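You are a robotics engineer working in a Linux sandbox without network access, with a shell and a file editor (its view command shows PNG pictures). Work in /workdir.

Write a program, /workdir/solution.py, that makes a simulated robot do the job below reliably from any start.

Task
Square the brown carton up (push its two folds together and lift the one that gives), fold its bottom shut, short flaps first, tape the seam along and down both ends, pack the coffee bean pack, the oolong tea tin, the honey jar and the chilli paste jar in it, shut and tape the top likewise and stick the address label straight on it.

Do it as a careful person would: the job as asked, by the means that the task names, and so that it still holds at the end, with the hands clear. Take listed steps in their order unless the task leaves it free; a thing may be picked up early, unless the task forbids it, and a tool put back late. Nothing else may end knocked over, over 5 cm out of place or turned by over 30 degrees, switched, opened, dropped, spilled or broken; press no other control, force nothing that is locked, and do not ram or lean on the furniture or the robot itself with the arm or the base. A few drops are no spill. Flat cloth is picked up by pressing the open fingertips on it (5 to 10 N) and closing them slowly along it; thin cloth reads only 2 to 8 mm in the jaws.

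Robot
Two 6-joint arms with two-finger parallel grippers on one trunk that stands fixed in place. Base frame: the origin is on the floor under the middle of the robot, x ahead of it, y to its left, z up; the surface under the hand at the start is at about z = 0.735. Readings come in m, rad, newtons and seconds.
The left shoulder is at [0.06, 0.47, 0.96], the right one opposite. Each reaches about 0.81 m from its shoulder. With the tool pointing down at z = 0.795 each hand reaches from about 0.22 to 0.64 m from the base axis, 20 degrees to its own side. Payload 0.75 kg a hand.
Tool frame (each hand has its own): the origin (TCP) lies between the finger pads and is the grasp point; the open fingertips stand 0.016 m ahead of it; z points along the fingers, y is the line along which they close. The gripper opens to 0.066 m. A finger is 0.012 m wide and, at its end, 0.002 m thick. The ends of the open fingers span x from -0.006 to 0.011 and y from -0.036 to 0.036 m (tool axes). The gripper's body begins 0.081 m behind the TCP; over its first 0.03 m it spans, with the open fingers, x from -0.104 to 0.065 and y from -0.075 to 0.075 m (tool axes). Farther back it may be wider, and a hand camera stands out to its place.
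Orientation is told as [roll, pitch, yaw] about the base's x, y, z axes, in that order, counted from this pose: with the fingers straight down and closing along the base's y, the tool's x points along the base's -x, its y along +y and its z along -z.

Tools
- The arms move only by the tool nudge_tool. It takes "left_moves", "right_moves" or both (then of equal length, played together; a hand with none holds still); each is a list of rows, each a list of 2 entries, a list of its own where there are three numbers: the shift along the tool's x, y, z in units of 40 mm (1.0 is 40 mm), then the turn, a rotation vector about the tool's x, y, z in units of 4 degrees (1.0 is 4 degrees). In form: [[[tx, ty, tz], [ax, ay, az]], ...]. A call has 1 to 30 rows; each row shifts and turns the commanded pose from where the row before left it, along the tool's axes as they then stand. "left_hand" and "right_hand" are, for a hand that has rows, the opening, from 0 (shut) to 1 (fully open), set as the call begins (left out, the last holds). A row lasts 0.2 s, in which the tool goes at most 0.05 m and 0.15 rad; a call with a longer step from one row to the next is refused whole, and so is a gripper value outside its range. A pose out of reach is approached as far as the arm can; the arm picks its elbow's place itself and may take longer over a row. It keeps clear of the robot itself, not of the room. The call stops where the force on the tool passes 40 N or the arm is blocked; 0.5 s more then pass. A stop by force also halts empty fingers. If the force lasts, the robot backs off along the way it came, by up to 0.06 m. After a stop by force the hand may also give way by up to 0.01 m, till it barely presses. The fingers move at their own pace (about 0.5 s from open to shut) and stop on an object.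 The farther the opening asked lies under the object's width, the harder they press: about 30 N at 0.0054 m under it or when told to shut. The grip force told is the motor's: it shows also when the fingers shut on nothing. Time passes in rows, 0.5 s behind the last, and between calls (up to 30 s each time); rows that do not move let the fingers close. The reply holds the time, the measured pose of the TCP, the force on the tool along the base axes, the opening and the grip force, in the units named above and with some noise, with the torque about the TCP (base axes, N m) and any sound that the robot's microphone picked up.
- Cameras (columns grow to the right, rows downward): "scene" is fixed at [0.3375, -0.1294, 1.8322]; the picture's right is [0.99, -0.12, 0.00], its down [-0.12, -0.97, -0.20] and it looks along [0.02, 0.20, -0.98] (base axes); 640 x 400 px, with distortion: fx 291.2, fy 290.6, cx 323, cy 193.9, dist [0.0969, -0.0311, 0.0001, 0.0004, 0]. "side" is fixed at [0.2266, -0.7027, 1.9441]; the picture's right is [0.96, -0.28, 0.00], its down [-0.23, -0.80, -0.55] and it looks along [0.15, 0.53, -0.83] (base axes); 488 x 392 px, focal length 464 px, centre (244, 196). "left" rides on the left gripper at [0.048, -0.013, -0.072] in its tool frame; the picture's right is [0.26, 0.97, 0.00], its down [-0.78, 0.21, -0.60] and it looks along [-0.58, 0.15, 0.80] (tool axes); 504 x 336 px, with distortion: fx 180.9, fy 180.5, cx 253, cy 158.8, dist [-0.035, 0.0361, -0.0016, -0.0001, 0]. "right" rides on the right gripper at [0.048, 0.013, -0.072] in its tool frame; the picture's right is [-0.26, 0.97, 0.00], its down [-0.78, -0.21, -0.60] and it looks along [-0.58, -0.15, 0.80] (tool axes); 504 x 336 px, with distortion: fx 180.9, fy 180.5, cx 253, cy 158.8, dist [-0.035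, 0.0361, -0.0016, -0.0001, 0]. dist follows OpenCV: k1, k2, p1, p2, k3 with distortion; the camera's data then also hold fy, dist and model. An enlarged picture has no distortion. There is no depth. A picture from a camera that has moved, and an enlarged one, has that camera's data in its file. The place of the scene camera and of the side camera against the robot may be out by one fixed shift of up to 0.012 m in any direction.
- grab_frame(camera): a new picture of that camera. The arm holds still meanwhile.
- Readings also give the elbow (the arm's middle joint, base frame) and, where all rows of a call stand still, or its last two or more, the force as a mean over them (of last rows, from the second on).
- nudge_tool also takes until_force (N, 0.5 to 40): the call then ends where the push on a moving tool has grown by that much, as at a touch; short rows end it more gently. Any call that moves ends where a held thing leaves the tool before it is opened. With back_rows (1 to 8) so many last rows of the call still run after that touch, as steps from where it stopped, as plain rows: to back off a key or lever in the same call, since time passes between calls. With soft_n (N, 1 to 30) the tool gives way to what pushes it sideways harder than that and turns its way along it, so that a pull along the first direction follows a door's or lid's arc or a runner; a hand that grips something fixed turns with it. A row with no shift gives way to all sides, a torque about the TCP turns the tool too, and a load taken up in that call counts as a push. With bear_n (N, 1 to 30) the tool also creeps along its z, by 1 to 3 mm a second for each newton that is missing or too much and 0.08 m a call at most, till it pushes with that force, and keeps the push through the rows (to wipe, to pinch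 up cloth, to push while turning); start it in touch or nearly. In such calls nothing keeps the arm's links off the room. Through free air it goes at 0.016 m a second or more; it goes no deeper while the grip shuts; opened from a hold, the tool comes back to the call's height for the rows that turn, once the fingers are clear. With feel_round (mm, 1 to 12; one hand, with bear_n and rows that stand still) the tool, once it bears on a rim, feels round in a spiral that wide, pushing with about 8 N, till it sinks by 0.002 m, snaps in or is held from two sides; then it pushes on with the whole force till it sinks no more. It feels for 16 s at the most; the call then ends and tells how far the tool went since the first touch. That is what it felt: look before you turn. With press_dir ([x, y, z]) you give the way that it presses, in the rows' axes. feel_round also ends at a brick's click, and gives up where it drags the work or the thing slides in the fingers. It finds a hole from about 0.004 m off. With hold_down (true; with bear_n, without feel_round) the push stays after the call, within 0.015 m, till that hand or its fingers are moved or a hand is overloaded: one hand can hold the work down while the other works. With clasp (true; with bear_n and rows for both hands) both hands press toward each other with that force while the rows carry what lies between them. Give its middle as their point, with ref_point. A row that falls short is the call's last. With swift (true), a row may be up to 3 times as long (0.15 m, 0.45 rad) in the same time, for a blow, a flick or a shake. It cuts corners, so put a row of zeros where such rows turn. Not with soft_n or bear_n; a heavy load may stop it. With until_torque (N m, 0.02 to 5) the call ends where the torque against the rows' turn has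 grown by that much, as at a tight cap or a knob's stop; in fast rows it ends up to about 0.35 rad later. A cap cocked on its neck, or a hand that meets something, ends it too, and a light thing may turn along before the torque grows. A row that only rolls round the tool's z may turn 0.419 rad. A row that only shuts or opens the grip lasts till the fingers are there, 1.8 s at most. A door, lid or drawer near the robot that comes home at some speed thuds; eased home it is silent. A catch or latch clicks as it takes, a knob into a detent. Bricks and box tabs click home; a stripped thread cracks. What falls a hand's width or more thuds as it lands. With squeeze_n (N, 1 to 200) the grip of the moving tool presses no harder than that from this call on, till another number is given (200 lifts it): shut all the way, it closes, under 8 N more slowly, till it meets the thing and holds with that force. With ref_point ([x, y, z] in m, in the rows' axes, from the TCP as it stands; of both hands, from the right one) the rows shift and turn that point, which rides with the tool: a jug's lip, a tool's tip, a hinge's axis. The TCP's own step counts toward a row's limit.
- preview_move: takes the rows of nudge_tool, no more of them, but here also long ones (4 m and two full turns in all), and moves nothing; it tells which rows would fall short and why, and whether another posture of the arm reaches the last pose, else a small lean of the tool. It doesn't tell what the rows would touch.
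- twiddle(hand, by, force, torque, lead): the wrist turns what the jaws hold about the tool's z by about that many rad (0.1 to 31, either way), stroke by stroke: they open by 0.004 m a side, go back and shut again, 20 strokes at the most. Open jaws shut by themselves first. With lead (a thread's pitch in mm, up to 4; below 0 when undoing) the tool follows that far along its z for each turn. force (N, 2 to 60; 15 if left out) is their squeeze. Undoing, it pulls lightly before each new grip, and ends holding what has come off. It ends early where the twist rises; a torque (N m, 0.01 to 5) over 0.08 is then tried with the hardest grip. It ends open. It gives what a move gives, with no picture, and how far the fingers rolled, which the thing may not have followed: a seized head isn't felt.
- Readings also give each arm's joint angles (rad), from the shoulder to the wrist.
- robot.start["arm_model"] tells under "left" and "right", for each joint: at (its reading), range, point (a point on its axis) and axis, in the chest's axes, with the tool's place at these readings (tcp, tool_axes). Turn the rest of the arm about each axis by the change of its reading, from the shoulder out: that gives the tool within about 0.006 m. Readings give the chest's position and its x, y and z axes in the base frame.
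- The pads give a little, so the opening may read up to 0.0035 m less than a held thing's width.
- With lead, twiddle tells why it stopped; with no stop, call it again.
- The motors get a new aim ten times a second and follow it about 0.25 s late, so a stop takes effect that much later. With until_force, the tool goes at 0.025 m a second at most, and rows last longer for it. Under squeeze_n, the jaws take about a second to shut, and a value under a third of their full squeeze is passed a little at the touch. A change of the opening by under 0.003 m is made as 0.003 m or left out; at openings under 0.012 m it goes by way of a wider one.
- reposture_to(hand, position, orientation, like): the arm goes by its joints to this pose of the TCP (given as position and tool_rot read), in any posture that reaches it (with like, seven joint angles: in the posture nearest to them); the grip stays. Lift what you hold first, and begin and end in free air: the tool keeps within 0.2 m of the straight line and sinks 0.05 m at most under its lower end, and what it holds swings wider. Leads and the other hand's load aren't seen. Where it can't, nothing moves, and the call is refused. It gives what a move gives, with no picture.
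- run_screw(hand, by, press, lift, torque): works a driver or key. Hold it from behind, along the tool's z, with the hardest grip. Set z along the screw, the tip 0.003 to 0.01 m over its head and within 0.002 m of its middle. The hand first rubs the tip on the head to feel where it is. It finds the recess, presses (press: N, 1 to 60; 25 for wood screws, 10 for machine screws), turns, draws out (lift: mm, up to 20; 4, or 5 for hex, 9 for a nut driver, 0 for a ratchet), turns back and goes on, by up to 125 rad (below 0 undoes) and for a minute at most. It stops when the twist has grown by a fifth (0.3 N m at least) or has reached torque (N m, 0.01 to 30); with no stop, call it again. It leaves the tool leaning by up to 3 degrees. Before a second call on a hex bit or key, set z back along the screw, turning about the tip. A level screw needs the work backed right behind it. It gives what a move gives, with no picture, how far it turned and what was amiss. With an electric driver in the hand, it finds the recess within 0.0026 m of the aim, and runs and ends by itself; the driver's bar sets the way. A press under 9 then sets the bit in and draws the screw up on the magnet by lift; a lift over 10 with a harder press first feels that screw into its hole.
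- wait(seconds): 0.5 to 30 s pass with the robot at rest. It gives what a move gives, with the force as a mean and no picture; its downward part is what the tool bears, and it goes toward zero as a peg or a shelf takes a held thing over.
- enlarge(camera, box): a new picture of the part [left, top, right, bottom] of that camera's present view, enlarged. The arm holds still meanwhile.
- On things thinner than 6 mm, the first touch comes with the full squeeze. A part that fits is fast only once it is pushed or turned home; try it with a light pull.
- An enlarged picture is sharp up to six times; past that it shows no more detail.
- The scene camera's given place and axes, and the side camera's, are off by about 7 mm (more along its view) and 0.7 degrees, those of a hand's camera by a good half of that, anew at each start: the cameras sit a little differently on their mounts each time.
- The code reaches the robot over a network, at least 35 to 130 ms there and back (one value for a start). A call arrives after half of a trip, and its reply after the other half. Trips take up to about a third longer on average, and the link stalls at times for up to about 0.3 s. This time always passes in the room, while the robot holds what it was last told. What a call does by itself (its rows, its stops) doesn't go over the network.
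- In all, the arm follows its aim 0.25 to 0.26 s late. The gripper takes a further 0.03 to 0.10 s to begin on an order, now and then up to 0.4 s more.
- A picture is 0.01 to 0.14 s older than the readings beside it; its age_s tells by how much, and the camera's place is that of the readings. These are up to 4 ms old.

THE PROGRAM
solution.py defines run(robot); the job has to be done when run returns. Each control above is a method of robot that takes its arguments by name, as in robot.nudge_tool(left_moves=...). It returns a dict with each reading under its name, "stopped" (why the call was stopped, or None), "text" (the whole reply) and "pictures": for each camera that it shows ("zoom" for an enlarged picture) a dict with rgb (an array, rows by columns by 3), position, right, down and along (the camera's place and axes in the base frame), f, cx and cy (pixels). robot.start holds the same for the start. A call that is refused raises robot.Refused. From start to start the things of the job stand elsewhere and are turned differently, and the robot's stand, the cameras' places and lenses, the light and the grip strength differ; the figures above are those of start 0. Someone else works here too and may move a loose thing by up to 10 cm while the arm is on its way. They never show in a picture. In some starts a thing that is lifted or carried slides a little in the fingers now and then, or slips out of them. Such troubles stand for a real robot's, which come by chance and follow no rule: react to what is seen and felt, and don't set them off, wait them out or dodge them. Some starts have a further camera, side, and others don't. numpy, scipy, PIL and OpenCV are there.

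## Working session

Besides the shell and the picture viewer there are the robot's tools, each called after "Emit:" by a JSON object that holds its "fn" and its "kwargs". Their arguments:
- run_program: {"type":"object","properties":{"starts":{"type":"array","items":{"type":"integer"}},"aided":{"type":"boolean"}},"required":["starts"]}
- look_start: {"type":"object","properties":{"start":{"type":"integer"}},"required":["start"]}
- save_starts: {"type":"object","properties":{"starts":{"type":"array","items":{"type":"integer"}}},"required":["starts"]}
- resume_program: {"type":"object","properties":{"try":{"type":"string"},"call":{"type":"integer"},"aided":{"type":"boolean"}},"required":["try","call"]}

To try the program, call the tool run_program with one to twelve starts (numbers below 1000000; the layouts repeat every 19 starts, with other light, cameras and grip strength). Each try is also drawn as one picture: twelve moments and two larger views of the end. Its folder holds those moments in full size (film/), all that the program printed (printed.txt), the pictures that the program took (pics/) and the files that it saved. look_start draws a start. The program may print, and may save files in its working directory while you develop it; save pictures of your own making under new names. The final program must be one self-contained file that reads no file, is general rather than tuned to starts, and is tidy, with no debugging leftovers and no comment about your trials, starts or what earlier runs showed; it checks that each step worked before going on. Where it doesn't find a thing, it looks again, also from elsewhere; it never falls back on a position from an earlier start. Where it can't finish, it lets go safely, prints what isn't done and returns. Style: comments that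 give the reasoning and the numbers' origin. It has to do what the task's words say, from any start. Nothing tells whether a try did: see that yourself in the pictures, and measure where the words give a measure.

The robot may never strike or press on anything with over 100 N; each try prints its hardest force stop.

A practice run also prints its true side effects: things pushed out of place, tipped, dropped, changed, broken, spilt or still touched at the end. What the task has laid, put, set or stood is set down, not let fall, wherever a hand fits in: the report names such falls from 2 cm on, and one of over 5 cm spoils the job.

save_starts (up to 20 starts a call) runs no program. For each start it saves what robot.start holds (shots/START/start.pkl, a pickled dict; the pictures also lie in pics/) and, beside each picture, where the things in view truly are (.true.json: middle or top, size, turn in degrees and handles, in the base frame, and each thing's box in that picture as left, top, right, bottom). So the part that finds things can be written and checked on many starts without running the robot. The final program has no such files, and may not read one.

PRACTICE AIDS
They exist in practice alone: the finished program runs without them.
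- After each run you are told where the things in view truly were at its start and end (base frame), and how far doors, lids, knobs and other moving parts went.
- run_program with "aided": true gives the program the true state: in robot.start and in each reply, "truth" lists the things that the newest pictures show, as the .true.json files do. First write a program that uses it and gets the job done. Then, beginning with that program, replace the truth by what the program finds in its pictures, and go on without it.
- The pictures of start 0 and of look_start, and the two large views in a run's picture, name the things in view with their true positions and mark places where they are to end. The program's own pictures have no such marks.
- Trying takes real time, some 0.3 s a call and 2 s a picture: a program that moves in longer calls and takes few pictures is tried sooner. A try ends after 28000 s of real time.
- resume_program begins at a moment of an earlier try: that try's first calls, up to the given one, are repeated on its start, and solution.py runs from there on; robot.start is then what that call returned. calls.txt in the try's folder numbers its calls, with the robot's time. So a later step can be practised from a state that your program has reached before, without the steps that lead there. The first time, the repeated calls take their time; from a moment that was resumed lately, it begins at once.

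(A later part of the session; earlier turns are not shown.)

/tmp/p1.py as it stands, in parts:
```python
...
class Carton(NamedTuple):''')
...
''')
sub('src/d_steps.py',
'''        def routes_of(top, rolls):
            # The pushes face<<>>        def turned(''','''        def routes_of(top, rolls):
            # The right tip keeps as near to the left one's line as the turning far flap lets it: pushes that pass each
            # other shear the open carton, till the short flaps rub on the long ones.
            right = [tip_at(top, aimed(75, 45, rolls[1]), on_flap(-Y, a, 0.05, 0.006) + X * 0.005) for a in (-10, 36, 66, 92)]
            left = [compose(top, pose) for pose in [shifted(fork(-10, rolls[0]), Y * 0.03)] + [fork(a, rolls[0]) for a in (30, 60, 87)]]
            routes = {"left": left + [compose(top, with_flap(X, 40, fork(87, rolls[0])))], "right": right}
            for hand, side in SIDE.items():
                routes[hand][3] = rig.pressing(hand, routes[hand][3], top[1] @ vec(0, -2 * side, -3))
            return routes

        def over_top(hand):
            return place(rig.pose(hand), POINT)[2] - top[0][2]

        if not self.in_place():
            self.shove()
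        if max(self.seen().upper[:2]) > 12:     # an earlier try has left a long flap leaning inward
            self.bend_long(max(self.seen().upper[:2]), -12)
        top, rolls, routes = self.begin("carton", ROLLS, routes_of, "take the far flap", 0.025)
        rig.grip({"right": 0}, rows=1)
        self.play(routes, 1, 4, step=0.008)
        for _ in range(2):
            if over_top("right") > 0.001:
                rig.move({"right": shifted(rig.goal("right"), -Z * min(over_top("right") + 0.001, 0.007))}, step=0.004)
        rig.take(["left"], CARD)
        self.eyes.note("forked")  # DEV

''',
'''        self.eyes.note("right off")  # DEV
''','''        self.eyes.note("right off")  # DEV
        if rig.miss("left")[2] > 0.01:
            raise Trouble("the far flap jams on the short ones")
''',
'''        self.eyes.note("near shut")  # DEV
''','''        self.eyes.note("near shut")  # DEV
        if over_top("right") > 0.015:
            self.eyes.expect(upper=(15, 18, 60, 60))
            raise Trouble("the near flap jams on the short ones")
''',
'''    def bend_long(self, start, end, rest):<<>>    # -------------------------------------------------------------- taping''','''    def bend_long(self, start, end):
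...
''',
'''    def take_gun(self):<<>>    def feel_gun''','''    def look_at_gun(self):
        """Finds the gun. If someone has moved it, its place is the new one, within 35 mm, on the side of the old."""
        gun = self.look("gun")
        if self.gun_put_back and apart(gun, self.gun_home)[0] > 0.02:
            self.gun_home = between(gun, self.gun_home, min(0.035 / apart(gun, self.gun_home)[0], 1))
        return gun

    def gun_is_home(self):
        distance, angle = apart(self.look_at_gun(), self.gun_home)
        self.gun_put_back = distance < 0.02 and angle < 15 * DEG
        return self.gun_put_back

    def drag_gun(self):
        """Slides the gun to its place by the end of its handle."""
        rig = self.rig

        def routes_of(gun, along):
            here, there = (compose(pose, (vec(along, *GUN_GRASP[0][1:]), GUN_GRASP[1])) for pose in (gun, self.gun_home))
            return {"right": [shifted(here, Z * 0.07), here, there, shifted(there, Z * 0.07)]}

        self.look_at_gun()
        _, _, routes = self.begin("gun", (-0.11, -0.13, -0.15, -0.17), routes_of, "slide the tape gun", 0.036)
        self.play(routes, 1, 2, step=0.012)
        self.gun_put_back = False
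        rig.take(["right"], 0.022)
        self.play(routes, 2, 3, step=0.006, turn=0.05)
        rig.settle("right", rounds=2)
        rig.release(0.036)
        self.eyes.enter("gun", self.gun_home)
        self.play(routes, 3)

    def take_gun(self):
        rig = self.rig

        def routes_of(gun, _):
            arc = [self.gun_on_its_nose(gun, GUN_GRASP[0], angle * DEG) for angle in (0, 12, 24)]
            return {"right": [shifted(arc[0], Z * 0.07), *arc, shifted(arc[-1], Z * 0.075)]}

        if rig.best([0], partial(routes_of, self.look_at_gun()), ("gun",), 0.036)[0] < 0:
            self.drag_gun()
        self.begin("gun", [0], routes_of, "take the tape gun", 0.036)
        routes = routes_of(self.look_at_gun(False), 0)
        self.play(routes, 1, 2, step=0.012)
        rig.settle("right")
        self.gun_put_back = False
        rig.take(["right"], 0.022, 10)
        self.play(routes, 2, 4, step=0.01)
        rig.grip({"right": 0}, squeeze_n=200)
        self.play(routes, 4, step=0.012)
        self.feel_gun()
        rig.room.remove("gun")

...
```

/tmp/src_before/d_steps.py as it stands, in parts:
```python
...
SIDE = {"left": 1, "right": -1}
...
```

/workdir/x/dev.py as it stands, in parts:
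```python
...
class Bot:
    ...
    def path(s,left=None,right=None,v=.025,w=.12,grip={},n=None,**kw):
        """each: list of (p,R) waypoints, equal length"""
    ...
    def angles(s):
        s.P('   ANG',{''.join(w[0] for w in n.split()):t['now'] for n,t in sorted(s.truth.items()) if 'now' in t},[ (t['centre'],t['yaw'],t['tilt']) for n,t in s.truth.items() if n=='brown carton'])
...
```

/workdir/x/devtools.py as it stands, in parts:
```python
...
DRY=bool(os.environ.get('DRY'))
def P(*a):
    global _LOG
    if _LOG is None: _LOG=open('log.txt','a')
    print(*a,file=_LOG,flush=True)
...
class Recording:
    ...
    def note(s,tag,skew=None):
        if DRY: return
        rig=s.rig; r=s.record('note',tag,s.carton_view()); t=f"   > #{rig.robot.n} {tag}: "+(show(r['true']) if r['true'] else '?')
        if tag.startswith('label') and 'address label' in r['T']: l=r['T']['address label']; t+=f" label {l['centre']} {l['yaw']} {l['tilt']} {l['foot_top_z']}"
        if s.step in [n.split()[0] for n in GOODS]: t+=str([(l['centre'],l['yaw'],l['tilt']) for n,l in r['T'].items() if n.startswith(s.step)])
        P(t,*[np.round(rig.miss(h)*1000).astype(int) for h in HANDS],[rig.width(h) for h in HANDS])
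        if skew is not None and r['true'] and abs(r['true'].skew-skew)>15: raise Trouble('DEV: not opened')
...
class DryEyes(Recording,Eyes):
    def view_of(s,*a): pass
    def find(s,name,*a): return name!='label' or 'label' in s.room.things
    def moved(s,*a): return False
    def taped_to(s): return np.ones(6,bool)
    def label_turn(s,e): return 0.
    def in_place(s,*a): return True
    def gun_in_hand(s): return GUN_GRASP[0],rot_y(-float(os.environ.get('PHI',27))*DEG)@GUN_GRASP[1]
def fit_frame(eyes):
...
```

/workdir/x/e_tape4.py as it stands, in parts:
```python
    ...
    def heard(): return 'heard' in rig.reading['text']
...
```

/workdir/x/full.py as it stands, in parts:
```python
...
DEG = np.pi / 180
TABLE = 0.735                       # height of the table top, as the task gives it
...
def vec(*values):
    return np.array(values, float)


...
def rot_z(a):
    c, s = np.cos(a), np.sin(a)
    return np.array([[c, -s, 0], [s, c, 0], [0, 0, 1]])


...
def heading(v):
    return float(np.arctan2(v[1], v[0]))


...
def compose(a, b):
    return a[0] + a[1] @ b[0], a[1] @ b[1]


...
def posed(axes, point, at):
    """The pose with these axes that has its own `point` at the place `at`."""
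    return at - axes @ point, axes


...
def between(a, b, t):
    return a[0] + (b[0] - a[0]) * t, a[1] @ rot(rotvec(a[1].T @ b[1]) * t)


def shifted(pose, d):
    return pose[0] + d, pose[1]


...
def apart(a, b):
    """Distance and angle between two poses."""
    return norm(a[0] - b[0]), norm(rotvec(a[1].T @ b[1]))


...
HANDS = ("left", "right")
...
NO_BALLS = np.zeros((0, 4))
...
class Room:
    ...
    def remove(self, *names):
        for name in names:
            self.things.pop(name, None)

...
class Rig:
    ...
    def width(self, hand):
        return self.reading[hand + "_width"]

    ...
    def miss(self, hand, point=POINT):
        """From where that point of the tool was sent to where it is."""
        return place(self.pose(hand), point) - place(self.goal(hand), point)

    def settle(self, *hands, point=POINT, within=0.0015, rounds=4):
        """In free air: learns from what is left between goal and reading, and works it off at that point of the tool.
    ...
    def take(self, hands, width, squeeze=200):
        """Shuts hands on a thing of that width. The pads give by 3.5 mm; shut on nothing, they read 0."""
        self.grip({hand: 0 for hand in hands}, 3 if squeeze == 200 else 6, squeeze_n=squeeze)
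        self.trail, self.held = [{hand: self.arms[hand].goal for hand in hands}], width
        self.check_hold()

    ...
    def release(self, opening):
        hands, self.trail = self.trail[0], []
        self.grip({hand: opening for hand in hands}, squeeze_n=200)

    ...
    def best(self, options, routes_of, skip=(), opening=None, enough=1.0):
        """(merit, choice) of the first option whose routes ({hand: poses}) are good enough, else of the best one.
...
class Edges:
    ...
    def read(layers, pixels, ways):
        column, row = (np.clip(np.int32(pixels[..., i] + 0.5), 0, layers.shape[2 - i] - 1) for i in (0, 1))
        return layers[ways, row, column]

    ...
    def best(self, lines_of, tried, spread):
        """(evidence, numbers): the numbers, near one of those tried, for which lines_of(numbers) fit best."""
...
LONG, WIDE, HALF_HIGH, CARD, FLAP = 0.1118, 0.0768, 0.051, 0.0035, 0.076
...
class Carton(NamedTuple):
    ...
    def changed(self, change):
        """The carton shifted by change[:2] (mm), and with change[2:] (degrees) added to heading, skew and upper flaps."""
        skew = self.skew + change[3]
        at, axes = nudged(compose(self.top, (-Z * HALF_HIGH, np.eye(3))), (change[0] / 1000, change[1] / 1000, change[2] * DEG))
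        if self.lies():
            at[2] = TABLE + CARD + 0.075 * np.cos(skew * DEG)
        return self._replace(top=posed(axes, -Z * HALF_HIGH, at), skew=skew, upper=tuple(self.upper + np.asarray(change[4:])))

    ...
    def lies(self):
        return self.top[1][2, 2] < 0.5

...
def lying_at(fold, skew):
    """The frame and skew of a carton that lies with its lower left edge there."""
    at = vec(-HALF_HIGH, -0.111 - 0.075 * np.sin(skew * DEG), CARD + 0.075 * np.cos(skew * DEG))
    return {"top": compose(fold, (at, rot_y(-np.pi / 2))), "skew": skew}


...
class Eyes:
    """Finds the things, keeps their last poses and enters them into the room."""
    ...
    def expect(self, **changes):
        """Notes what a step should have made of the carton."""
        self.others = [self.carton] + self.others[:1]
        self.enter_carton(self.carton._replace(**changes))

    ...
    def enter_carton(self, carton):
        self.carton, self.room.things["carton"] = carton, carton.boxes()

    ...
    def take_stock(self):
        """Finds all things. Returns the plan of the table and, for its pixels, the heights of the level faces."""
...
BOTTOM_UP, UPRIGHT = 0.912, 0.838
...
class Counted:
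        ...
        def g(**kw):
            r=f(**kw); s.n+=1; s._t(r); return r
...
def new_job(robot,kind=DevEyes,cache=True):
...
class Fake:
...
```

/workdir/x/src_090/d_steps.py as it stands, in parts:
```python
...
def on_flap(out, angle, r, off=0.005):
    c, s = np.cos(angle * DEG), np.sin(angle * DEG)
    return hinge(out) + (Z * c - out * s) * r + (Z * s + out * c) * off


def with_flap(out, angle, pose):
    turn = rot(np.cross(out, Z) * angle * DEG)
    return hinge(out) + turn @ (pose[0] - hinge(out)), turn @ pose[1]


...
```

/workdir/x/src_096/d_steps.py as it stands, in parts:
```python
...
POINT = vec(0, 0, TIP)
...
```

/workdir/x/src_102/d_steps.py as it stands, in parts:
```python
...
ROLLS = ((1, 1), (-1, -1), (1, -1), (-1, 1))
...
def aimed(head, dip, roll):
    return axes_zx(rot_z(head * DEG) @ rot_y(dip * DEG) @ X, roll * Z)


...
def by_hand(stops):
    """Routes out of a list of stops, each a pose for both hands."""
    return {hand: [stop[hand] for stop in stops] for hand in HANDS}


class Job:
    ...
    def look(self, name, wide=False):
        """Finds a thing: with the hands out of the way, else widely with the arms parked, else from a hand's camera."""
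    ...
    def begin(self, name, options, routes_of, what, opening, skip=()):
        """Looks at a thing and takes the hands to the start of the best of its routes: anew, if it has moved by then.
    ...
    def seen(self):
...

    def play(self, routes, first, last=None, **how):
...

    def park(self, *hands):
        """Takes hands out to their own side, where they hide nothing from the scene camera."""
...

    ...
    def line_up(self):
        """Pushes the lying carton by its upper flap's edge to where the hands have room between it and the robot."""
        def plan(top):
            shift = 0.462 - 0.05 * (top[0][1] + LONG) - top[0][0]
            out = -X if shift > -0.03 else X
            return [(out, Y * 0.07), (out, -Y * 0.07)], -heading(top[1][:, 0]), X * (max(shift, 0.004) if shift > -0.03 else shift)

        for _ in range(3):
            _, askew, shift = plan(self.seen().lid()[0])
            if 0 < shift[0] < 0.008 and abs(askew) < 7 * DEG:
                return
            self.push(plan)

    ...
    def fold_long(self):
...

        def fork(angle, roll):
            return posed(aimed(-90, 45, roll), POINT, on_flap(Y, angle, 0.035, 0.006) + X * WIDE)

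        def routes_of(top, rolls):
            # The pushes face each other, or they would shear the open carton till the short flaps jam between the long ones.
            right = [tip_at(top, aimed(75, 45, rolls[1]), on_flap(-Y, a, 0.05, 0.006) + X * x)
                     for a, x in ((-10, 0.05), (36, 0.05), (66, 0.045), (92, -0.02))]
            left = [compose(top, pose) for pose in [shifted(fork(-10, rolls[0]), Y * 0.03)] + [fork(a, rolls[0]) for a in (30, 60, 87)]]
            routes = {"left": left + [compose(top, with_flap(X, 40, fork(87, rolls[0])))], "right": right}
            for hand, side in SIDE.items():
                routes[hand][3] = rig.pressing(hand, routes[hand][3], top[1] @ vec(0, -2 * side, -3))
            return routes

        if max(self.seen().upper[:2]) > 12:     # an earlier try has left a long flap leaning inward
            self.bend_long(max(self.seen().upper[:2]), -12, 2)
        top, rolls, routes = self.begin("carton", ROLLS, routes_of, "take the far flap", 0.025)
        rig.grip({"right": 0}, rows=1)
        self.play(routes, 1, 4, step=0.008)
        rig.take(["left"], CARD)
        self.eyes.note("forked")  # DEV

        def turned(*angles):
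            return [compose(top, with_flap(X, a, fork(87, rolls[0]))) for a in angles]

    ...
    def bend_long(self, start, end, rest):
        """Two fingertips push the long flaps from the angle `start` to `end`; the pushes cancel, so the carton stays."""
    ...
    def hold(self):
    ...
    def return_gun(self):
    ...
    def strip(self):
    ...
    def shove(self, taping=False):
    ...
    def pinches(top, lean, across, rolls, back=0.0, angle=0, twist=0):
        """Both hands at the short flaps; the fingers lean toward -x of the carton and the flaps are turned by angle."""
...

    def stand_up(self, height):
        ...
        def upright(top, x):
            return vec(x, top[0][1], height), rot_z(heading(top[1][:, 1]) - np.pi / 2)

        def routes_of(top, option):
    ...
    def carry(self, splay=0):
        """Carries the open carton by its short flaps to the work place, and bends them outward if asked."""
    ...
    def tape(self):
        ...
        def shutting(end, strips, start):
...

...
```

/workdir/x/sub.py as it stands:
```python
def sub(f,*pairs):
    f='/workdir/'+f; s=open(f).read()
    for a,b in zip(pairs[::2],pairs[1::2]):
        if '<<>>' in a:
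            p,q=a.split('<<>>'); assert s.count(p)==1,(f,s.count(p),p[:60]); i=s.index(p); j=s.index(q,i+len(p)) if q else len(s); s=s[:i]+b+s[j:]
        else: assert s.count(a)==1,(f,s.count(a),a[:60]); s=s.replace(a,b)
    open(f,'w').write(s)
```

```bash
cd /workdir && python3 - <<'E'
s=open('/tmp/p1.py').read()
s=s.replace('''    def look_at_gun(self):
        """Finds the gun. If someone has moved it, its place is the new one, within 35 mm, on the side of the old."""
        gun = self.look("gun")
        if self.gun_put_back and apart(gun, self.gun_home)[0] > 0.02:
            self.gun_home = between(gun, self.gun_home, min(0.035 / apart(gun, self.gun_home)[0], 1))
        return gun

    def gun_is_home(self):
        distance, angle = apart(self.look_at_gun(), self.gun_home)
        self.gun_put_back = distance < 0.02 and angle < 15 * DEG
        return self.gun_put_back
''','''    def note_gun(self, gun):
        """If someone has moved the gun, its place is the new one, but up to 35 mm back toward the old, where there was room."""
        distance = apart(gun, self.gun_home)[0]
        if self.gun_put_back and distance > 0.02:
            self.gun_home = between(gun, self.gun_home, min(0.035 / distance, 1))
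        self.gun_put_back = False

    def gun_is_home(self):
        if not self.gun_put_back:
            distance, angle = apart(self.look("gun"), self.gun_home)
            self.gun_put_back = distance < 0.02 and angle < 15 * DEG
        return self.gun_put_back
''')
s=s.replace('''        self.look_at_gun()
        _, _, routes = self.begin("gun", (-0.11''','''        self.note_gun(self.look("gun"))
        _, _, routes = self.begin("gun", (-0.11''')
s=s.replace('''        self.gun_put_back = False
        rig.take(["right"], 0.022)
''','''        rig.take(["right"], 0.022)
''')
s=s.replace('''partial(routes_of, self.look_at_gun())''','''partial(routes_of, self.look("gun"))''')
s=s.replace('''        self.begin("gun", [0], routes_of, "take the tape gun", 0.036)
        routes = routes_of(self.look_at_gun(False), 0)
''','''        gun, _, routes = self.begin("gun", [0], routes_of, "take the tape gun", 0.036)
        self.note_gun(gun)
''')
s=s.replace('''        rig.settle("right")
        self.gun_put_back = False
''','''        rig.settle("right")
''')
s+='''
sub('src/d_steps.py',
"""        rig.release(0.04)
        rig.arms["right"].load, self.grasp, self.gun_put_back = NO_BALLS, None, True
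""","""        rig.release(0.036)
        rig.arms["right"].load, self.grasp = NO_BALLS, None
""",
"""                P('   RIPS', rig.heard.count("rip"), np.round(rig.miss("right") * 1000))  # DEV
                if DRY: rig.heard = "rip" * 4  # DEV
""","""                P('   RIPS', rig.heard.count("rip"), 'SNAP' * ("snap" in rig.heard), np.round(rig.miss("right") * 1000))  # DEV
                if DRY: rig.heard = "rip" * 4  # DEV
                laid = rig.heard.count("rip") >= rips and "snap" not in rig.heard
""",
"""                if rig.heard.count("rip") >= rips:
""","""                if laid:
""",
"""    def tape(self):<<>>    def bring_up""","""    def tape(self, half):
        self.shove(True)
        self.hold()
        self.take_gun()
        self.strip()
        self.strips.append(half)
        self.return_gun()
        self.eyes.note("taped")  # DEV
        self.gun_is_home()

    def is_taped(self, half):
        \\"\\"\\"Whether tape shows on the seam's right half. Glare can hide it, so two strips that were heard to run count too.\\"\\"\\"
        if half in self.strips:
            self.look("carton")
            return self.eyes.taped_to()[:3].all() or self.strips.count(half) > 1
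        return False

    def replace_gun(self):
        self.take_gun()
        self.return_gun()

""",
"""        def shutting(end, strips, start):<<>>        return [("square""","""        def shutting(end, turns, start):
            first, second = ((partial(self.tape, (end, half)), partial(self.is_taped, (end, half)), 4) for half in (1, 2))
            return [(f"fold the {end}'s short flaps", partial(self.fold_short, start), lambda: min(seen().upper[2:]) > 28),
                    (f"fold the {end}'s long flaps", self.fold_long, lambda: min(seen().upper[:2]) > 28, 4),
                    (f"tape the {end}'s seam and one end", *first),
                    (f"turn the carton round for the {end}'s other end", self.turn_round, lambda: self.turns == turns, 5),
                    (f"tape the rest of the {end}'s seam and that end", *second),
                    ("put the tape gun back in its place", self.replace_gun, self.gun_is_home)]

""",
'*shutting("bottom", 0, -25)','*shutting("bottom", 1, -25)',
'partial(self.bend_long, 0, -70, -26)','partial(self.bend_long, 0, -60)',
'self.bend_long(-26, 9, -3)','self.bend_long(-26, 9)',
'self.packed, self.strips, self.turns, self.smoothed = [], 0, 0, False','self.packed, self.strips, self.turns, self.smoothed = [], [], 0, False',
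"""            self.look(name, wide=True)

    def work_place""","""            self.look(name, wide=True)
        self.gun_home = self.eyes.at["gun"]

    def work_place""",
"""        holds = any(rig.width(hand) >= min(rig.held, 0.001) for hand in (rig.trail[0] if rig.trail else ()))
""","""        rig.reading = rig.robot.wait(seconds=1)     # fingers that have lost a thing are still closing
        holds = any(map(rig.holds, rig.trail[0] if rig.trail else ()))
""",
"""                           + [self.pinches(end, 0, 0, ROLLS[0], back, spread * 0.7) for back in (0.02, 0.055)])""",
"""                           + [self.pinches(end, 0, 0, ROLLS[0], back, at_rest(spread)) for back in (0.02, 0.06)])""",
"""        rig.release(0.025)
        self.play(routes, 12, step=0.015)
        self.eyes.expect(top=upright(top, option[1]), upper=(0, 0, option[2] * 0.46, option[2] * 0.46))
""","""        rig.release(0.035)
        self.play(routes, 12, step=0.012)
        self.eyes.expect(top=upright(top, option[1]), upper=(0, 0, at_rest(option[2]), at_rest(option[2])))
""",
"""    def carry(self, splay=0):<<>>    # ------------------------------------------------------ goods""","""    def carry(self, splay=0):
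        \\"\\"\\"Carries the open carton by its short flaps to the work place, and bends them outward if asked.\\"\\"\\"
        rig, to = self.rig, self.work_place()
        twist = 0 if splay else 2.5 if self.twist is None else np.clip(self.twist + self.seen().skew, -5, 10)
        rest = at_rest(splay)

        def routes_of(top, option):
            lean, rolls = option
            now = self.eyes.carton.upper[2:]
            stops = [(top, 0.055, now), (top, 0, now), (shifted(top, Z * 0.012), 0, now), (shifted(to, Z * 0.012), 0, 0, twist), (to, 0, 0, twist)]
            stops += [(to, 0, angle, twist) for angle in (*np.linspace(0, splay, 5)[1:], (splay + rest) / 2, rest)] + [(to, 0.06, rest)]
            return by_hand([self.pinches(box, lean, 0, rolls, *stop) for box, *stop in stops])

        _, _, routes = self.begin("carton", list(product((-20, -30, -10, -40), ROLLS[:2])), routes_of, "carry the carton", 0.035)
        self.play(routes, 1, 2, step=0.012)
        rig.settle(*HANDS, rounds=2)
        rig.take(HANDS, CARD)
        self.play(routes, 2, 4, step=0.012)
        self.play(routes, 4, 11, step=0.006, turn=0.07)
        rig.release(0.03)
        self.play(routes, 11, step=0.015)
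        self.eyes.expect(top=to, skew=0, upper=(0, 0, rest, rest))
        self.twist = twist

""",
"""                for (hand, side), roll in zip(SIDE.items(), rolls)}

    def stand_up""","""                for (hand, side), roll, angle in zip(SIDE.items(), rolls, np.broadcast_to(angles, 2))}

    def stand_up""",
"back=0.0, angle=0, twist=0):","back=0.0, angles=0, twist=0):",
"and the flaps are turned by angle.","and the flaps are turned by the angles.",
)
sub('x/devtools.py',"tape1b lay up2","tape1b gun1 lay up2","tape2b back","tape2b gun2 back",
"job.park(*HANDS); return job\\n    rig=","job.gun_home=eyes.at['gun']; job.park(*HANDS); return job\\n    rig=",
"rig.room.remove('all'); eyes.take_stock()","rig.room.remove('all'); eyes.take_stock(); job.gun_home=eyes.at['gun']",
"P('CK',name,rb.n,'t',s.rig.reading['time'])","P('CK',name,rb.n,'t',s.rig.reading['time'],'MB',resource.getrusage(0).ru_maxrss//1024,'cpu',round(time.process_time()))",
"import pickle,json","import resource,pickle,json")
'''
open('/tmp/p1.py','w').write(s)
E
python3 /tmp/p1.py && grep -n "splay" runs/102_start44/log.txt -A2 | cut -c1-150 | head; ./build.py e1.py && ./dry 0 9 11 6
```

```text
179:STEP splay
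180-   CHOICE bend the long flaps 1.0 (50, (1, 1))
181-   LOOK still carton 0.26 0.3 1 0.5
--
183:CK splay 505 t 946.5
184-STEP coffee
185-   CHOICE park 1.0 0.8
--
218:STEP unsplay
219-   CHOICE bend the long flaps 1.0 (50, (1, 1))
layout 0 sim 982 s cpu 10 s pack the chilli paste jar 0.64; pack the honey jar 0.96
layout 9 sim 1031 s cpu 11 s stand the carton up 0.71; take the tape gun 0.66 0; take the tape gun 0.66 0; pack the coffee bean pack 0.98; pack the chilli paste jar 0.54; pack the honey jar 0.95; take the tape gun 0.66 0; take the tape gun 0.66 0; lay the label on 0.91
layout 11 sim 1056 s cpu 15 s take the far flap 0.8; take the tape gun 0.73 0; take the tape gun 0.73 0; pack the coffee bean pack 0.88; pack the chilli paste jar 0.54; pack the honey jar 0.95; take the tape gun 0.73 0; take the tape gun 0.73 0; lay the label on 0.76
layout 6 sim 1071 s cpu 21 s slide the flat carton 0.87; carry the carton 0.49; pack the chilli paste jar 0.69; pack the honey jar 0.96; fold the near flap 0.96
```

```bash
cd /workdir && sed -i 's/partial(self.bend_long, 0, -60)/partial(self.bend_long, 0, -70)/' src/d_steps.py && ./build.py e1.py && mkdir -p /tmp/w && cd /tmp/w && cat > /workdir/x/h1.py <<'E'
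import os,sys; os.environ['DRY']='1'; sys.path.insert(0,'/workdir/x')
import full; from full import *
class Got(Exception): pass
def merit_of(job,action):
    def begin(name,options,routes_of,what,opening,skip=()):
        raise Got(job.rig.best(options,partial(routes_of,job.eyes.carton.top),(name,*skip),opening))
    job.begin=begin
    try: action()
    except Got as g: return g.args[0]
if __name__=='__main__':
  for lay in map(int,sys.argv[1:]):
    job=new_job(Fake(lay)); y=job.work_place()[0][1]; print('layout',lay,'corner',job.eyes.corner[0].round(2),'y',y.round(3))
    for dy in (-.04,0,.04):
      for yaw in (-10,0,10):
        out=[]
        for x in (.42,.44,.46,.48,.5,.52,.54):
            job.eyes.enter_carton(Carton(**lying_at(compose((vec(x,y+dy,TABLE),rot_z(yaw*DEG)),(Y*LONG,np.eye(3))),0)))
            m=merit_of(job,lambda:job.stand_up(BOTTOM_UP)); out.append(f'{m[0]:.1f}'+(f'/{m[1][0][2]}' if m[1] else ''))
        print(dy,yaw,*out)
E
OMP_NUM_THREADS=1 python3 /workdir/x/h1.py 11 & cd /tmp/w; OMP_NUM_THREADS=1 python3 /workdir/x/h1.py 13 > /tmp/w/13.txt; wait; cat /tmp/w/13.txt
```

```text
layout 11 corner 0.32 y -0.015
-0.04 -10 -0.4 -0.4 0.1/-24 0.9/-24 1.0/-24 1.0/-24 1.0/-24
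-0.04 0 -0.4 0.6/-12 1.0/-24 1.0/-12 1.0/-12 1.0/-12 1.0/-12
-0.04 10 -0.4 -0.4 1.0/-24 1.0/-24 1.0/-12 1.0/-12 1.0/-12
0 -10 -0.4 -0.4 1.0/-24 1.0/-24 1.0/-12 1.0/-12 1.0/-12
0 0 -0.4 0.6/-12 1.0/-12 1.0/-12 1.0/-12 1.0/-12 1.0/0
0 10 -0.4 -0.4 1.0/-24 1.0/-24 1.0/-12 1.0/-12 1.0/-12
0.04 -10 -0.4 -0.4 1.0/-24 1.0/-24 1.0/-12 1.0/-12 1.0/-12
0.04 0 -0.4 0.6/-12 1.0/-12 1.0/-12 1.0/-12 1.0/-12 1.0/0
0.04 10 -0.4 -0.4 0.9/-24 0.9/-24 1.0/-24 1.0/-24 1.0/-24
layout 13 corner 0.23 y 0.122
-0.04 -10 -0.4 -0.4 1.0/0 1.0/0 1.0/0 1.0/0 1.0/0
-0.04 0 -0.4 0.6/-12 1.0/-12 1.0/-12 1.0/-12 1.0/-12 1.0/0
-0.04 10 -0.4 -0.4 1.0/-24 1.0/-24 1.0/-12 1.0/-12 1.0/-12
0 -10 -0.4 -0.4 1.0/-12 1.0/-12 1.0/-12 1.0/-12 0.9/-12
0 0 -0.4 0.6/-24 1.0/-24 1.0/-12 1.0/-12 1.0/-12 1.0/-12
0 10 -0.4 -0.4 0.2/-24 0.9/-24 1.0/-24 1.0/-24 1.0/-24
0.04 -10 -0.4 -0.4 -0.4 -0.4 -0.4 -0.4 -0.4
0.04 0 -0.4 0.6/-24 0.7/-24 0.7/-24 0.8/-24 0.9/-24 0.8/-24
0.04 10 -0.4 -0.4 -0.4 -0.4 -0.4 -0.0/-24 0.6/-24
```

```bash
cd /workdir && cat > /tmp/p2.py <<'E'
import sys; sys.path.insert(0,'/workdir/x')
from sub import sub
sub('src/d_steps.py',
'''            out = -X if shift > -0.03 else X
            return [(out, Y * 0.07), (out, -Y * 0.07)], -heading(top[1][:, 0]), X * (max(shift, 0.004) if shift > -0.03 else shift)
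''','''            return [(-X, Y * 0.07), (-X, -Y * 0.07)], -heading(top[1][:, 0]), X * max(shift, 0.004)
''','if 0 < shift[0] < 0.008 and','if shift[0] < 0.008 and',
'''            return vec(x, top[0][1], height), rot_z(heading(top[1][:, 1]) - np.pi / 2)
''','''            return vec(x, np.clip(self.work_place()[0][1], top[0][1] - 0.05, top[0][1] + 0.05), height), np.eye(3)
''')
sub('x/devtools.py','''    def view_of(s,*a): pass
''','''    def view_of(s,*a): pass
    def expect(s,**c):
        Eyes.expect(s,**c); k=float(os.environ.get('NOISE',0)); who=sys._getframe(1).f_code.co_name
        if k and who not in('hold','fold_long','strip','expect_lying') or k and c.get('upper')==(48,48,60,60) or k and who=='expect_lying' and c['skew']==3:
            k*=.3 if who=='push' else 2 if s.carton.lies() else 1
            s.enter_carton(s.carton.changed(np.r_[np.random.uniform(-1,1,3)*[10,10,6]*k,np.zeros(5)]))
''')
E
python3 /tmp/p2.py && ./build.py e1.py && NOISE=1 T=9 C=330 ./dry $(seq 0 18) | grep -v "^layout" ; grep -h "MISHAP" /tmp/dry/*/log.txt | sort | uniq -c
```

```text
trying to long1: there is no room or reach to take the far flap
WHY take the far flap -9.00 (1, 1) | left no track [0.79, 0.76, 0.73, 0.68, 0.08]
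trying to long1: there is no room or reach to take the far flap
WHY take the far flap -9.00 (1, 1) | left no track [0.79, 0.76, 0.73, 0.68, 0.08]
trying to long1: there is no room or reach to take the far flap
WHY take the far flap -9.00 (1, 1) | left no track [0.79, 0.76, 0.73, 0.68, 0.08]
trying to long1: there is no room or reach to take the far flap
TROUBLE long1 could not long1
      4    !! MISHAP long1 there is no room or reach to take the far flap
```

```bash
cd /workdir && grep -l MISHAP /tmp/dry/*/log.txt; cat /tmp/dry/*/log.txt | grep CHOICE | python3 -c "
import sys,re,collections
d=collections.defaultdict(list)
for l in sys.stdin:
    m=re.match(r'\s*CHOICE (.*?) (-?\d+\.\d+)',l); d[m[1]].append(float(m[2]))
for k,v in d.items(): print(k,len(v),sorted(v)[:6])
"; f=$(grep -l MISHAP /tmp/dry/*/log.txt|head -1); grep -B12 -m1 MISHAP $f | cut -c1-200
```

```text
/tmp/dry/4/log.txt
park 157 [1.0, 1.0, 1.0, 1.0, 1.0, 1.0]
squeeze the folds 19 [0.92, 0.95, 1.0, 1.0, 1.0, 1.0]
open the carton out 19 [0.67, 1.0, 1.0, 1.0, 1.0, 1.0]
move the carton 127 [0.85, 1.0, 1.0, 1.0, 1.0, 1.0]
stand the carton up 37 [0.97, 1.0, 1.0, 1.0, 1.0, 1.0]
carry the carton 37 [0.49, 0.5, 0.67, 1.0, 1.0, 1.0]
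fold the short flaps 37 [1.0, 1.0, 1.0, 1.0, 1.0, 1.0]
take the far flap 40 [-0.4, -0.4, -0.4, -0.4, 0.65, 0.66]
fold the near flap 36 [0.38, 0.47, 0.98, 1.0, 1.0, 1.0]
fold the far flap 36 [1.0, 1.0, 1.0, 1.0, 1.0, 1.0]
hold the flaps 72 [1.0, 1.0, 1.0, 1.0, 1.0, 1.0]
take the tape gun 72 [0.56, 0.56, 0.56, 0.56, 0.66, 0.66]
tape 144 [0.71, 0.89, 1.0, 1.0, 1.0, 1.0]
put the tape gun back 72 [1.0, 1.0, 1.0, 1.0, 1.0, 1.0]
lay the carton down 18 [0.63, 1.0, 1.0, 1.0, 1.0, 1.0]
bend the long flaps 36 [0.89, 1.0, 1.0, 1.0, 1.0, 1.0]
pack the coffee bean pack 18 [0.93, 0.96, 1.0, 1.0, 1.0, 1.0]
pack the chilli paste jar 18 [0.55, 0.55, 0.59, 0.65, 0.65, 0.65]
pack the honey jar 18 [0.95, 0.95, 0.96, 0.96, 0.96, 0.96]
pack the oolong tea tin 18 [1.0, 1.0, 1.0, 1.0, 1.0, 1.0]
take the label 18 [0.75, 1.0, 1.0, 1.0, 1.0, 1.0]
lay the label on 18 [0.69, 0.95, 1.0, 1.0, 1.0, 1.0]
press the label 18 [1.0, 1.0, 1.0, 1.0, 1.0, 1.0]
smooth the label 18 [0.94, 1.0, 1.0, 1.0, 1.0, 1.0]
slide the flat carton 12 [0.87, 1.0, 1.0, 1.0, 1.0, 1.0]
   CHOICE park 1.0 0.8
   MORE 0.0 -6.5
STEP up1
   CHOICE move the carton 1.0 (55, (1, 1))
   CHOICE stand the carton up 1.0 (35, 0.3, 0)
STEP carry1
   CHOICE carry the carton 1.0 (-20, (1, 1))
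STEP short1
   CHOICE fold the short flaps 1.0 (1, 1)
STEP long1
   CHOICE take the far flap -0.4 None
WHY take the far flap -9.00 (1, 1) | left no track [0.79, 0.76, 0.73, 0.68, 0.08]
   !! MISHAP long1 there is no room or reach to take the far flap
```

```bash
cd /workdir && cat > /tmp/p3.py <<'E'
import sys; sys.path.insert(0,'/workdir/x')
from sub import sub
sub('src/d_steps.py',
'''        def fork(angle, roll):
            return posed(aimed(-90, 45, roll), POINT, on_flap(Y, angle, 0.035, 0.006) + X * WIDE)

        def routes_of(top, rolls):
''','''        def fork(option, short, long=0):
            dip, rolls = option
            return with_flap(X, long, posed(aimed(-90, dip, rolls[0]), POINT, on_flap(Y, short, 0.035, 0.006) + X * WIDE))

        def routes_of(top, option):
''',
'aimed(75, 45, rolls[1]), on_flap(-Y, a','aimed(75, 45, option[1][1]), on_flap(-Y, a',
'''            left = [compose(top, pose) for pose in [shifted(fork(-10<<>>            for hand, side in SIDE.items():
                routes[hand][3]''','''            left = [shifted(fork(option, -10), Y * 0.03)] + [fork(option, *angles) for angles in ((30,), (60,), (87,), (87, 41))]
            routes = {"left": [compose(top, pose) for pose in left], "right": right}
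''',
'''        top, rolls, routes = self.begin("carton", ROLLS, routes_of, "take the far flap", 0.025)''',
'''        top, option, routes = self.begin("carton", list(product((45, 39, 51), ROLLS)), routes_of, "take the far flap", 0.025)''',
'with_flap(X, a, fork(87, rolls[0]))','fork(option, 87, a)')
E
python3 /tmp/p3.py && ./build.py e1.py && cat > x/h2.py <<'E'
import sys; sys.path.insert(0,'/workdir/x')
from h1 import *
job=new_job(Fake(4)); job.in_place=lambda:True
for z in (.912,.838):
  for y in (-.05,-.03,0,.05,.14):
    out=[]
    for x in (.38,.42):
      for yaw in (-8,0,8):
        job.eyes.enter_carton(Carton((vec(x,y,z),rot_z(yaw*DEG))))
        m=merit_of(job,job.fold_long); out.append(f'{m[0]:.1f}'+(f'/{m[1][0][0]}' if m[1] else ''))
    print(z,y,*out)
E
cd /tmp/w; python3 /workdir/x/h2.py
```

```text
0.912 -0.05 1.0/45 1.0/39 0.6/39 1.0/45 1.0/39 0.7/39
0.912 -0.03 1.0/45 1.0/39 0.8/39 1.0/45 1.0/39 0.9/39
0.912 0 0.9/45 1.0/39 1.0/39 1.0/45 1.0/39 1.0/39
0.912 0.05 0.9/45 1.0/45 1.0/39 1.0/45 1.0/45 1.0/39
0.912 0.14 1.0/45 1.0/45 1.0/45 1.0/45 1.0/45 1.0/45
0.838 -0.05 1.0/45 1.0/39 1.0/39 1.0/45 1.0/39 1.0/39
0.838 -0.03 0.9/45 1.0/45 1.0/39 1.0/45 1.0/45 1.0/39
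0.838 0 0.7/45 1.0/45 1.0/39 0.9/45 1.0/45 1.0/39
0.838 0.05 0.4/45 1.0/45 1.0/45 0.7/45 1.0/45 1.0/45
0.838 0.14 0.5/45 1.0/45 1.0/45 0.8/45 1.0/45 1.0/45
```

```bash
cd /workdir && python3 - <<'E'
import re,glob,collections
d=collections.defaultdict(list); bad=[]
for f in glob.glob('runs/102_start*/log.txt'):
    if '51' in f.split('start')[1]: continue
    st=''
    for l in open(f):
        if l.startswith('STEP'): st=l.split()[1]
        m=re.match(r'\s*CARTON #(\d+) (WIDE)? ?\[(.*?)\]',l)
        if m:
            q=max(map(float,m[3].split(','))); d[st].append((q,f[14:16]))
            if '!!' in l: bad.append(f[14:16]+' '+st+' '+re.sub(r'\s+',' ',l)[7:].split('] [')[0]+'] '+re.sub(r'\s+',' ',l)[l.index('tilt')-12:].split('tilt')[-1])
for k,v in d.items(): print(k,len(v),sorted(v)[:3])
print(*[b[:150] for b in bad],sep='\n')
E
```

```text
square 48 [(0.22, '49'), (0.29, '42'), (0.29, '44')]
up1 16 [(0.23, '56'), (0.24, '44'), (0.24, '46')]
carry1 13 [(0.25, '45'), (0.25, '46'), (0.26, '42')]
short1 8 [(0.29, '47'), (0.29, '53'), (0.3, '48')]
long1 13 [(0.17, '47'), (0.19, '47'), (0.19, '47')]
tape1a 50 [(0.09, '47'), (0.12, '47'), (0.14, '47')]
turn1 12 [(0.23, '56'), (0.24, '56'), (0.25, '42')]
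tape1b 13 [(0.22, '53'), (0.23, '42'), (0.25, '56')]
lay 5 [(0.27, '42'), (0.28, '44'), (0.28, '48')]
up2 5 [(0.24, '53'), (0.25, '44'), (0.27, '42')]
carry2 5 [(0.28, '53'), (0.29, '42'), (0.3, '40')]
splay 5 [(0.27, '48'), (0.28, '42'), (0.29, '44')]
coffee 10 [(0.26, '48'), (0.28, '42'), (0.28, '44')]
chilli 5 [(0.25, '48'), (0.28, '42'), (0.29, '40')]
honey 5 [(0.25, '48'), (0.27, '44'), (0.28, '42')]
oolong 5 [(0.24, '48'), (0.27, '42'), (0.27, '44')]
unsplay 5 [(0.24, '44'), (0.26, '42'), (0.26, '48')]
short2 4 [(0.25, '44'), (0.26, '42'), (0.26, '48')]
long2 4 [(0.19, '48'), (0.21, '44'), (0.22, '42')]
tape2a 12 [(0.2, '42'), (0.22, '42'), (0.23, '42')]
turn2 8 [(0.2, '44'), (0.23, '42'), (0.23, '42')]
tape2b 14 [(0.2, '42'), (0.22, '42'), (0.22, '53')]
back 1 [(0.27, '44')]
label 8 [(0.19, '42'), (0.2, '44'), (0.22, '48')]
smooth 1 [(0.23, '48')]
47 long1  #287 [0.13, 0.17, 0.09]  0 skew 1 up [-9 92 77 98] low [0 0 0 0] !! err [-32 -5 -1 1 -24 76 -3 19] 
47 long1  #299 [0.19]  0 skew 2 up [15 68 77 91] low [0 0 0 0] !! err [ 2 -1 1 2 0 53 -3 11] 
47 long1  #307 [0.2]  0 skew -0 up [12 82 84 80] low [0 0 0 0] !! err [ 0 1 -1 0 -2 68 5 1] 
47 tape1a  #322 [0.18, 0.18]  0 skew 1 up [84 73 80 75] low [0 0 0 0] !! err [-41 -10 0 1 71 59 2 -4] 
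47 tape1a  #328 [0.16]  0 skew 0 up [76 71 87 84] low [0 0 0 0] !! err [ 0 0 0 0 62 57 8 6] 
47 tape1a  #338 [0.14, 0.14]  0 skew 0 up [78 77 79 79] low [0 0 0 0] !! err [-1 0 0 0 64 63 1 1] 
47 tape1a  #351 [0.15, 0.15]  0 skew -1 up [ 86 78 134 83] low [0 0 0 0] !! err [26 0 0 -1 73 64 56 5] 
47 tape1a  #357 WIDE [0.2, 0.2]  0 skew 2 up [ 38 81 105 77] low [0 0 0 0] !! err [41 0 -2 2 24 67 27 -1] 
47 tape1a  #361 [0.17]  0 skew -2 up [ 33 78 120 76] low [0 0 0 0] !! err [27 0 -1 -2 20 65 41 -2] 
47 tape1a  #369 [0.18, 0.18]  0 skew -1 up [ 34 79 120 80] low [0 0 0 0] !! err [27 1 -1 -1 20 66 41 2] 
47 tape1a  #376 [0.17]  0 skew 1 up [ 34 79 123 79] low [0 0 0 0] !! err [21 3 1 1 20 65 44 0] 
47 tape1a  #398 [0.16, 0.16]  0 skew -1 up [82 76 97 78] low [0 0 0 0] !! err [-2 0 -1 -1 68 63 19 0] 
47 tape1a  #404 WIDE [0.21, 0.21]  0 skew 4 up [ 33 79 77 105] low [0 0 0 0] !! err [29 -1 -1 4 20 65 -1 26] 
47 tape1a  #408 [0.15]  0 skew 0 up [32 78 80 81] low [0 0 0 0] !! err [19 -1 1 0 18 64 2 2] 
47 tape1a  #413 WIDE [0.19]  0 skew 4 up [ 35 79 89 129] low [0 0 0 0] !! err [31 -1 -1 4 22 65 11 50] 
47 tape1a  #435 [0.12, 0.17]  0 skew -0 up [17 74 90 94] low [0 0 0 0] !! err [-1 1 1 0 3 60 4 16] 
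47 tape1a  #437 WIDE [0.14, 0.15]  0 skew 0 up [ 90 100 84 75] low [0 0 0 0] !! err [16 0 0 0 76 87 -2 -3] 
47 tape1a  #440 WIDE [0.05, 0.09]  0 skew 10 up [ 8 127 88 117] low [0 0 0 0] !! err [ 45 125 -48 10 -5 113 2 39] 
47 tape1a  #456 WIDE [0.14, 0.19]  0 skew 2 up [31 81 81 77] low [0 0 0 0] !! err [23 3 0 2 17 67 2 -1] 
47 tape1a  #467 [0.18, 0.17]  0 skew -1 up [11 83 79 78] low [0 0 0 0] !! err [26 1 0 -1 -3 69 1 0] 
47 tape1a  #479 [0.17, 0.17]  0 skew 0 up [ 9 85 84 87] low [0 0 0 0] !! err [26 2 0 0 -5 72 5 9] 
47 tape1a  #485 WIDE [0.21, 0.21]  0 skew 2 up [19 87 78 77] low [0 0 0 0] !! err [36 2 0 2 6 73 0 -1] 
47 tape1a  #492 [0.17]  0 skew 1 up [12 86 81 75] low [0 0 0 0] !! err [-1 1 0 1 -1 73 3 -3] 
47 tape1a  #503 [0.16, 0.16]  0 skew 1 up [ 3 76 82 87] low [0 0 0 0] !! err [ 25 1 1 1 -11 62 4 9] 
47 tape1a  #527 [0.17, 0.19]  0 skew -1 up [ 6 86 80 81] low [0 0 0 0] !! err [-1 0 0 -1 -1 67 -1 0] 
44 square  #185 [0.29, 0.29, 0.25, 0.1, 0.15, 0.17]  90 skew 6 up [0 0 0 0] low [0 0 0 0] !! err [-1 9 -1 7 0 -1 -1 0] 
44 long2  #649 [0.19, 0.21, 0.14]  0 skew -1 up [44 93 99 84] low [90 90 90 90] !! err [-1 0 0 -2 -1 41 11 -3] 
44 tape2a  #659 [0.24, 0.23]  0 skew 1 up [ 44 95 106 89] low [90 90 90 90] !! err [-1 2 0 1 -1 43 19 2] 
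48 long1  #293 [0.23, 0.22, 0.24]  0 skew 2 up [44 74 75 83] low [0 0 0 0] !! err [ 0 2 0 0 -1 22 -13 -5] 
48 tape1a  #306 [0.24, 0.24]  0 skew 2 up [44 80 73 81] low [0 0 0 0] !! err [ 0 0 0 0 -1 28 -15 -7] 
48 long2  #669 [0.19, 0.16, 0.13]  0 skew -2 up [43 72 72 81] low [90 90 90 90] !! err [ -1 1 0 -1 -1 21 -15 -7] 
48 tape2a  #684 [0.23, 0.23]  0 skew -2 up [42 81 79 82] low [90 90 90 90] !! err [-1 0 0 -2 -1 29 -8 -5] 
42 long1  #289 [0.22, 0.22, 0.17]  0 skew 2 up [44 73 79 70] low [0 0 0 0] !! err [ -1 0 0 1 -1 21 -9 -18] 
42 tape1a  #303 [0.22, 0.22]  0 skew 2 up [44 84 81 78] low [0 0 0 0] !! err [ 0 0 0 2 -1 33 -6 -8] 
42 splay  #547 [0.28, 0.28]  0 skew 1 up [-48 -28 -30 -32] low [90 90 90 90] !! err [ 0 1 0 0 -23 -1 1 -1] 
42 coffee  #550 [0.28]  0 skew 0 up [-74 -28 -30 -32] low [90 90 90 90] !! err [ 0 1 0 0 -48 -2 1 -1] 
42 coffee  #570 [0.3]  0 skew 0 up [-102 -28 -30 -32] low [90 90 90 90] !! err [ 0 1 0 0 -76 -2 2 -1] 
42 chilli  #589 [0.28]  0 skew 1 up [-102 -29 -29 -32] low [90 90 90 90] !! err [ 0 1 0 0 -77 -2 2 -1] 
42 honey  #611 [0.28]  0 skew 1 up [-103 -29 -30 -32] low [90 90 90 90] !! err [ 1 1 0 1 -77 -2 2 -1] 
42 oolong  #632 [0.27]  0 skew 0 up [-103 -29 -29 -32] low [90 90 90 90] !! err [ 1 1 0 0 -77 -2 2 -1] 
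56 square  #204 [0.3, 0.31, 0.14, 0.11, 0.13, 0.14]  90 skew -1 up [0 0 0 0] low [0 0 0 0] !! err [ 0 -8 0 -5 0 0 0 0] 
56 up1  #213 [0.3, 0.3]  90 skew -1 up [0 0 0 0] low [0 0 0 0] !! err [ -1 -12 0 -7 -2 0 -1 0] 
53 square  #166 [0.34, 0.35, 0.35, 0.14, 0.14, 0.11]  90 skew 4 up [0 0 0 0] low [0 0 0 0] !! err [ 1 -6 0 -4 0 -1 0 0] 
53 up1  #174 [0.32, 0.32]  90 skew 5 up [0 0 0 0] low [0 0 0 0] !! err [ 0 -11 0 -7 -1 -1 -1 0] 
```

```bash
cd /workdir && cat x/ds.py x/t6.py | head -50; sed -n '/^class Edges/,$p' src/c1_view.py; R=.17 python3 x/pics.py 4 330 "102_start47:kind=='look' and n in (299,322)" "102_start48:kind=='look' and n in (293,)" "102_start42:kind=='look' and n in (550,)"
```

```text
import sys; sys.path.insert(0,'/workdir/x')
from full import *
import collections
def dataset(runs=None):
    out=[]
    for d in sorted(glob.glob('/workdir/runs/*/rec.pkl')):
        run=d.split('/')[-2]
        if runs and not any(run.startswith(r) for r in runs): continue
        try: rs=records(os.path.dirname(d))
        except Exception as e: print(run,e); continue
        for r in rs: r['run']=run; out.append(r)
    return out
if __name__=='__main__':
    D=dataset(); c=collections.Counter((r['step'],r['kind'],r['name'] if r['kind']!='note' else '') for r in D)
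    for k,v in sorted(c.items()): print(k,v,end='; ')
    print(collections.Counter(r['run'] for r in D))
import sys; sys.path.insert(0,'/workdir/x')
from t5 import *
for d in sorted(glob.glob('/workdir/runs/%s_*'%sys.argv[1])):
    run=d.split('/')[-1]; rs=records(d); M=moves(run); used=0
    for i,r in enumerate(rs):
        if r['name']=='forked':
            pre=[p for p in rs[:i] if p['kind']=='look' and p['true']][-2:]
            q=r['q']; job=pickle.load(open(d+'/ck_ready.pkl','rb'))[0]
            k=[j for j,m in enumerate(M) if m[0]=='left' and np.abs(m[2]+job.rig.arms['left'].offset-q['left']).max()<1e-6]
            if not k: continue
            k=k[0]; g=M[k][3]; j=min(j for j in range(k-12,k+1) if M[j][0]=='left' and np.allclose(M[j][3],g))
            f=lambda m:f"{np.round((forward(m[0],m[2])[0]-forward(m[0],m[3])[0])*1000).astype(int)} F{np.round(m[5]).astype(int)}"
            nxt=next((p for p in rs[i+1:] if p['kind']=='note'),None)
            print(run[4:],r['step'],'skew',[round(p['true'].skew,1) for p in pre],'%.1f'%r['true'].skew,np.round(r['true'].upper).astype(int),'L',f(M[j]),'R',f(M[j+1]),'|',nxt['name'],nxt['true'] and round(nxt['true'].upper[0]))
class Edges:
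    """How clearly a picture shows an edge at each pixel, for each of eight directions; 0 on average and where hidden."""

    WAYS = 8

    def __init__(self, view):
        self.view = view
        light, warm, yellow = tints(view.rgb)
        image = blur(np.dstack([light, 4 * warm, 1.5 * yellow]), 1)
        slopes = [cv2.Sobel(image, -1, *order) / 8 for order in ((1, 0), (0, 1))]
        self.open = np.float32(1 - view.hidden)
        self.open[[0, -1]] = self.open[:, [0, -1]] = 0
        edges = []
        y, x = np.mgrid[-7:8, -7:8]
        for angle in np.arange(self.WAYS) * np.pi / self.WAYS:
            # The slope across a line adds up along it, while grain and print cancel.
            c, s = np.cos(angle), np.sin(angle)
            line = np.exp(-(x * c + y * s) ** 2 / 32 - (y * c - x * s) ** 2 / 0.5)
            across = cv2.filter2D(np.float32(c * slopes[1] - s * slopes[0]), -1, line / line.sum())
            strength = np.sqrt((across * across).sum(-1))
            edges.append(strength / (strength + 0.03))
        self.fine = np.array([(edge - blur(edge, 8)) * self.open for edge in edges])
        wide = [blur(cv2.dilate(edge, np.ones((3, 3))), 1.5) for edge in edges]
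        self.coarse = np.array([(edge - blur(edge, 8)) * self.open for edge in wide])

    def courses(self, pixels):
        """For points along lines (the last axis but one): the lines' directions there, and the lengths between them."""
        sides = np.gradient(pixels, axis=-2)
        ways = np.round(np.arctan2(sides[..., 1], sides[..., 0]) / np.pi * self.WAYS).astype(int) % self.WAYS
        return ways, np.minimum(np.linalg.norm(sides, axis=-1), 50)

    @staticmethod
    def read(layers, pixels, ways):
        column, row = (np.clip(np.int32(pixels[..., i] + 0.5), 0, layers.shape[2 - i] - 1) for i in (0, 1))
        return layers[ways, row, column]

    def along(self, layers, lines):
        """The mean evidence along the parts in sight of lines in the room: an array (..., line, point, 3)."""
        pixels = self.view.pixels(lines)
        ways, lengths = self.courses(pixels)
        in_sight = (self.read(self.open[None], pixels, 0) * lengths).sum((-1, -2))
        return (self.read(layers, pixels, ways) * lengths).sum((-1, -2)) / (in_sight + 20)

    def best(self, lines_of, tried, spread):
        """(evidence, numbers): the numbers, near one of those tried, for which lines_of(numbers) fit best."""
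        found = []
        for index in np.argsort(-self.along(self.coarse, np.array([lines_of(numbers) for numbers in tried])))[:3]:
            numbers = tried[index]
            for layers, steps in ((self.coarse, spread), (self.fine, spread / 2)):
                lines = lines_of(numbers)
                slopes = np.array([lines_of(numbers + step) - lines for step in np.diag(steps)])
                change, value = search(lambda c: self.along(layers, lines + np.tensordot(c, slopes, 1)) - 0.0003 * (c * c).sum(1),
                                       np.ones(len(steps)))
                numbers = numbers + change * steps
            found.append((value, numbers))
        return max(found, key=lambda pair: pair[0])
```

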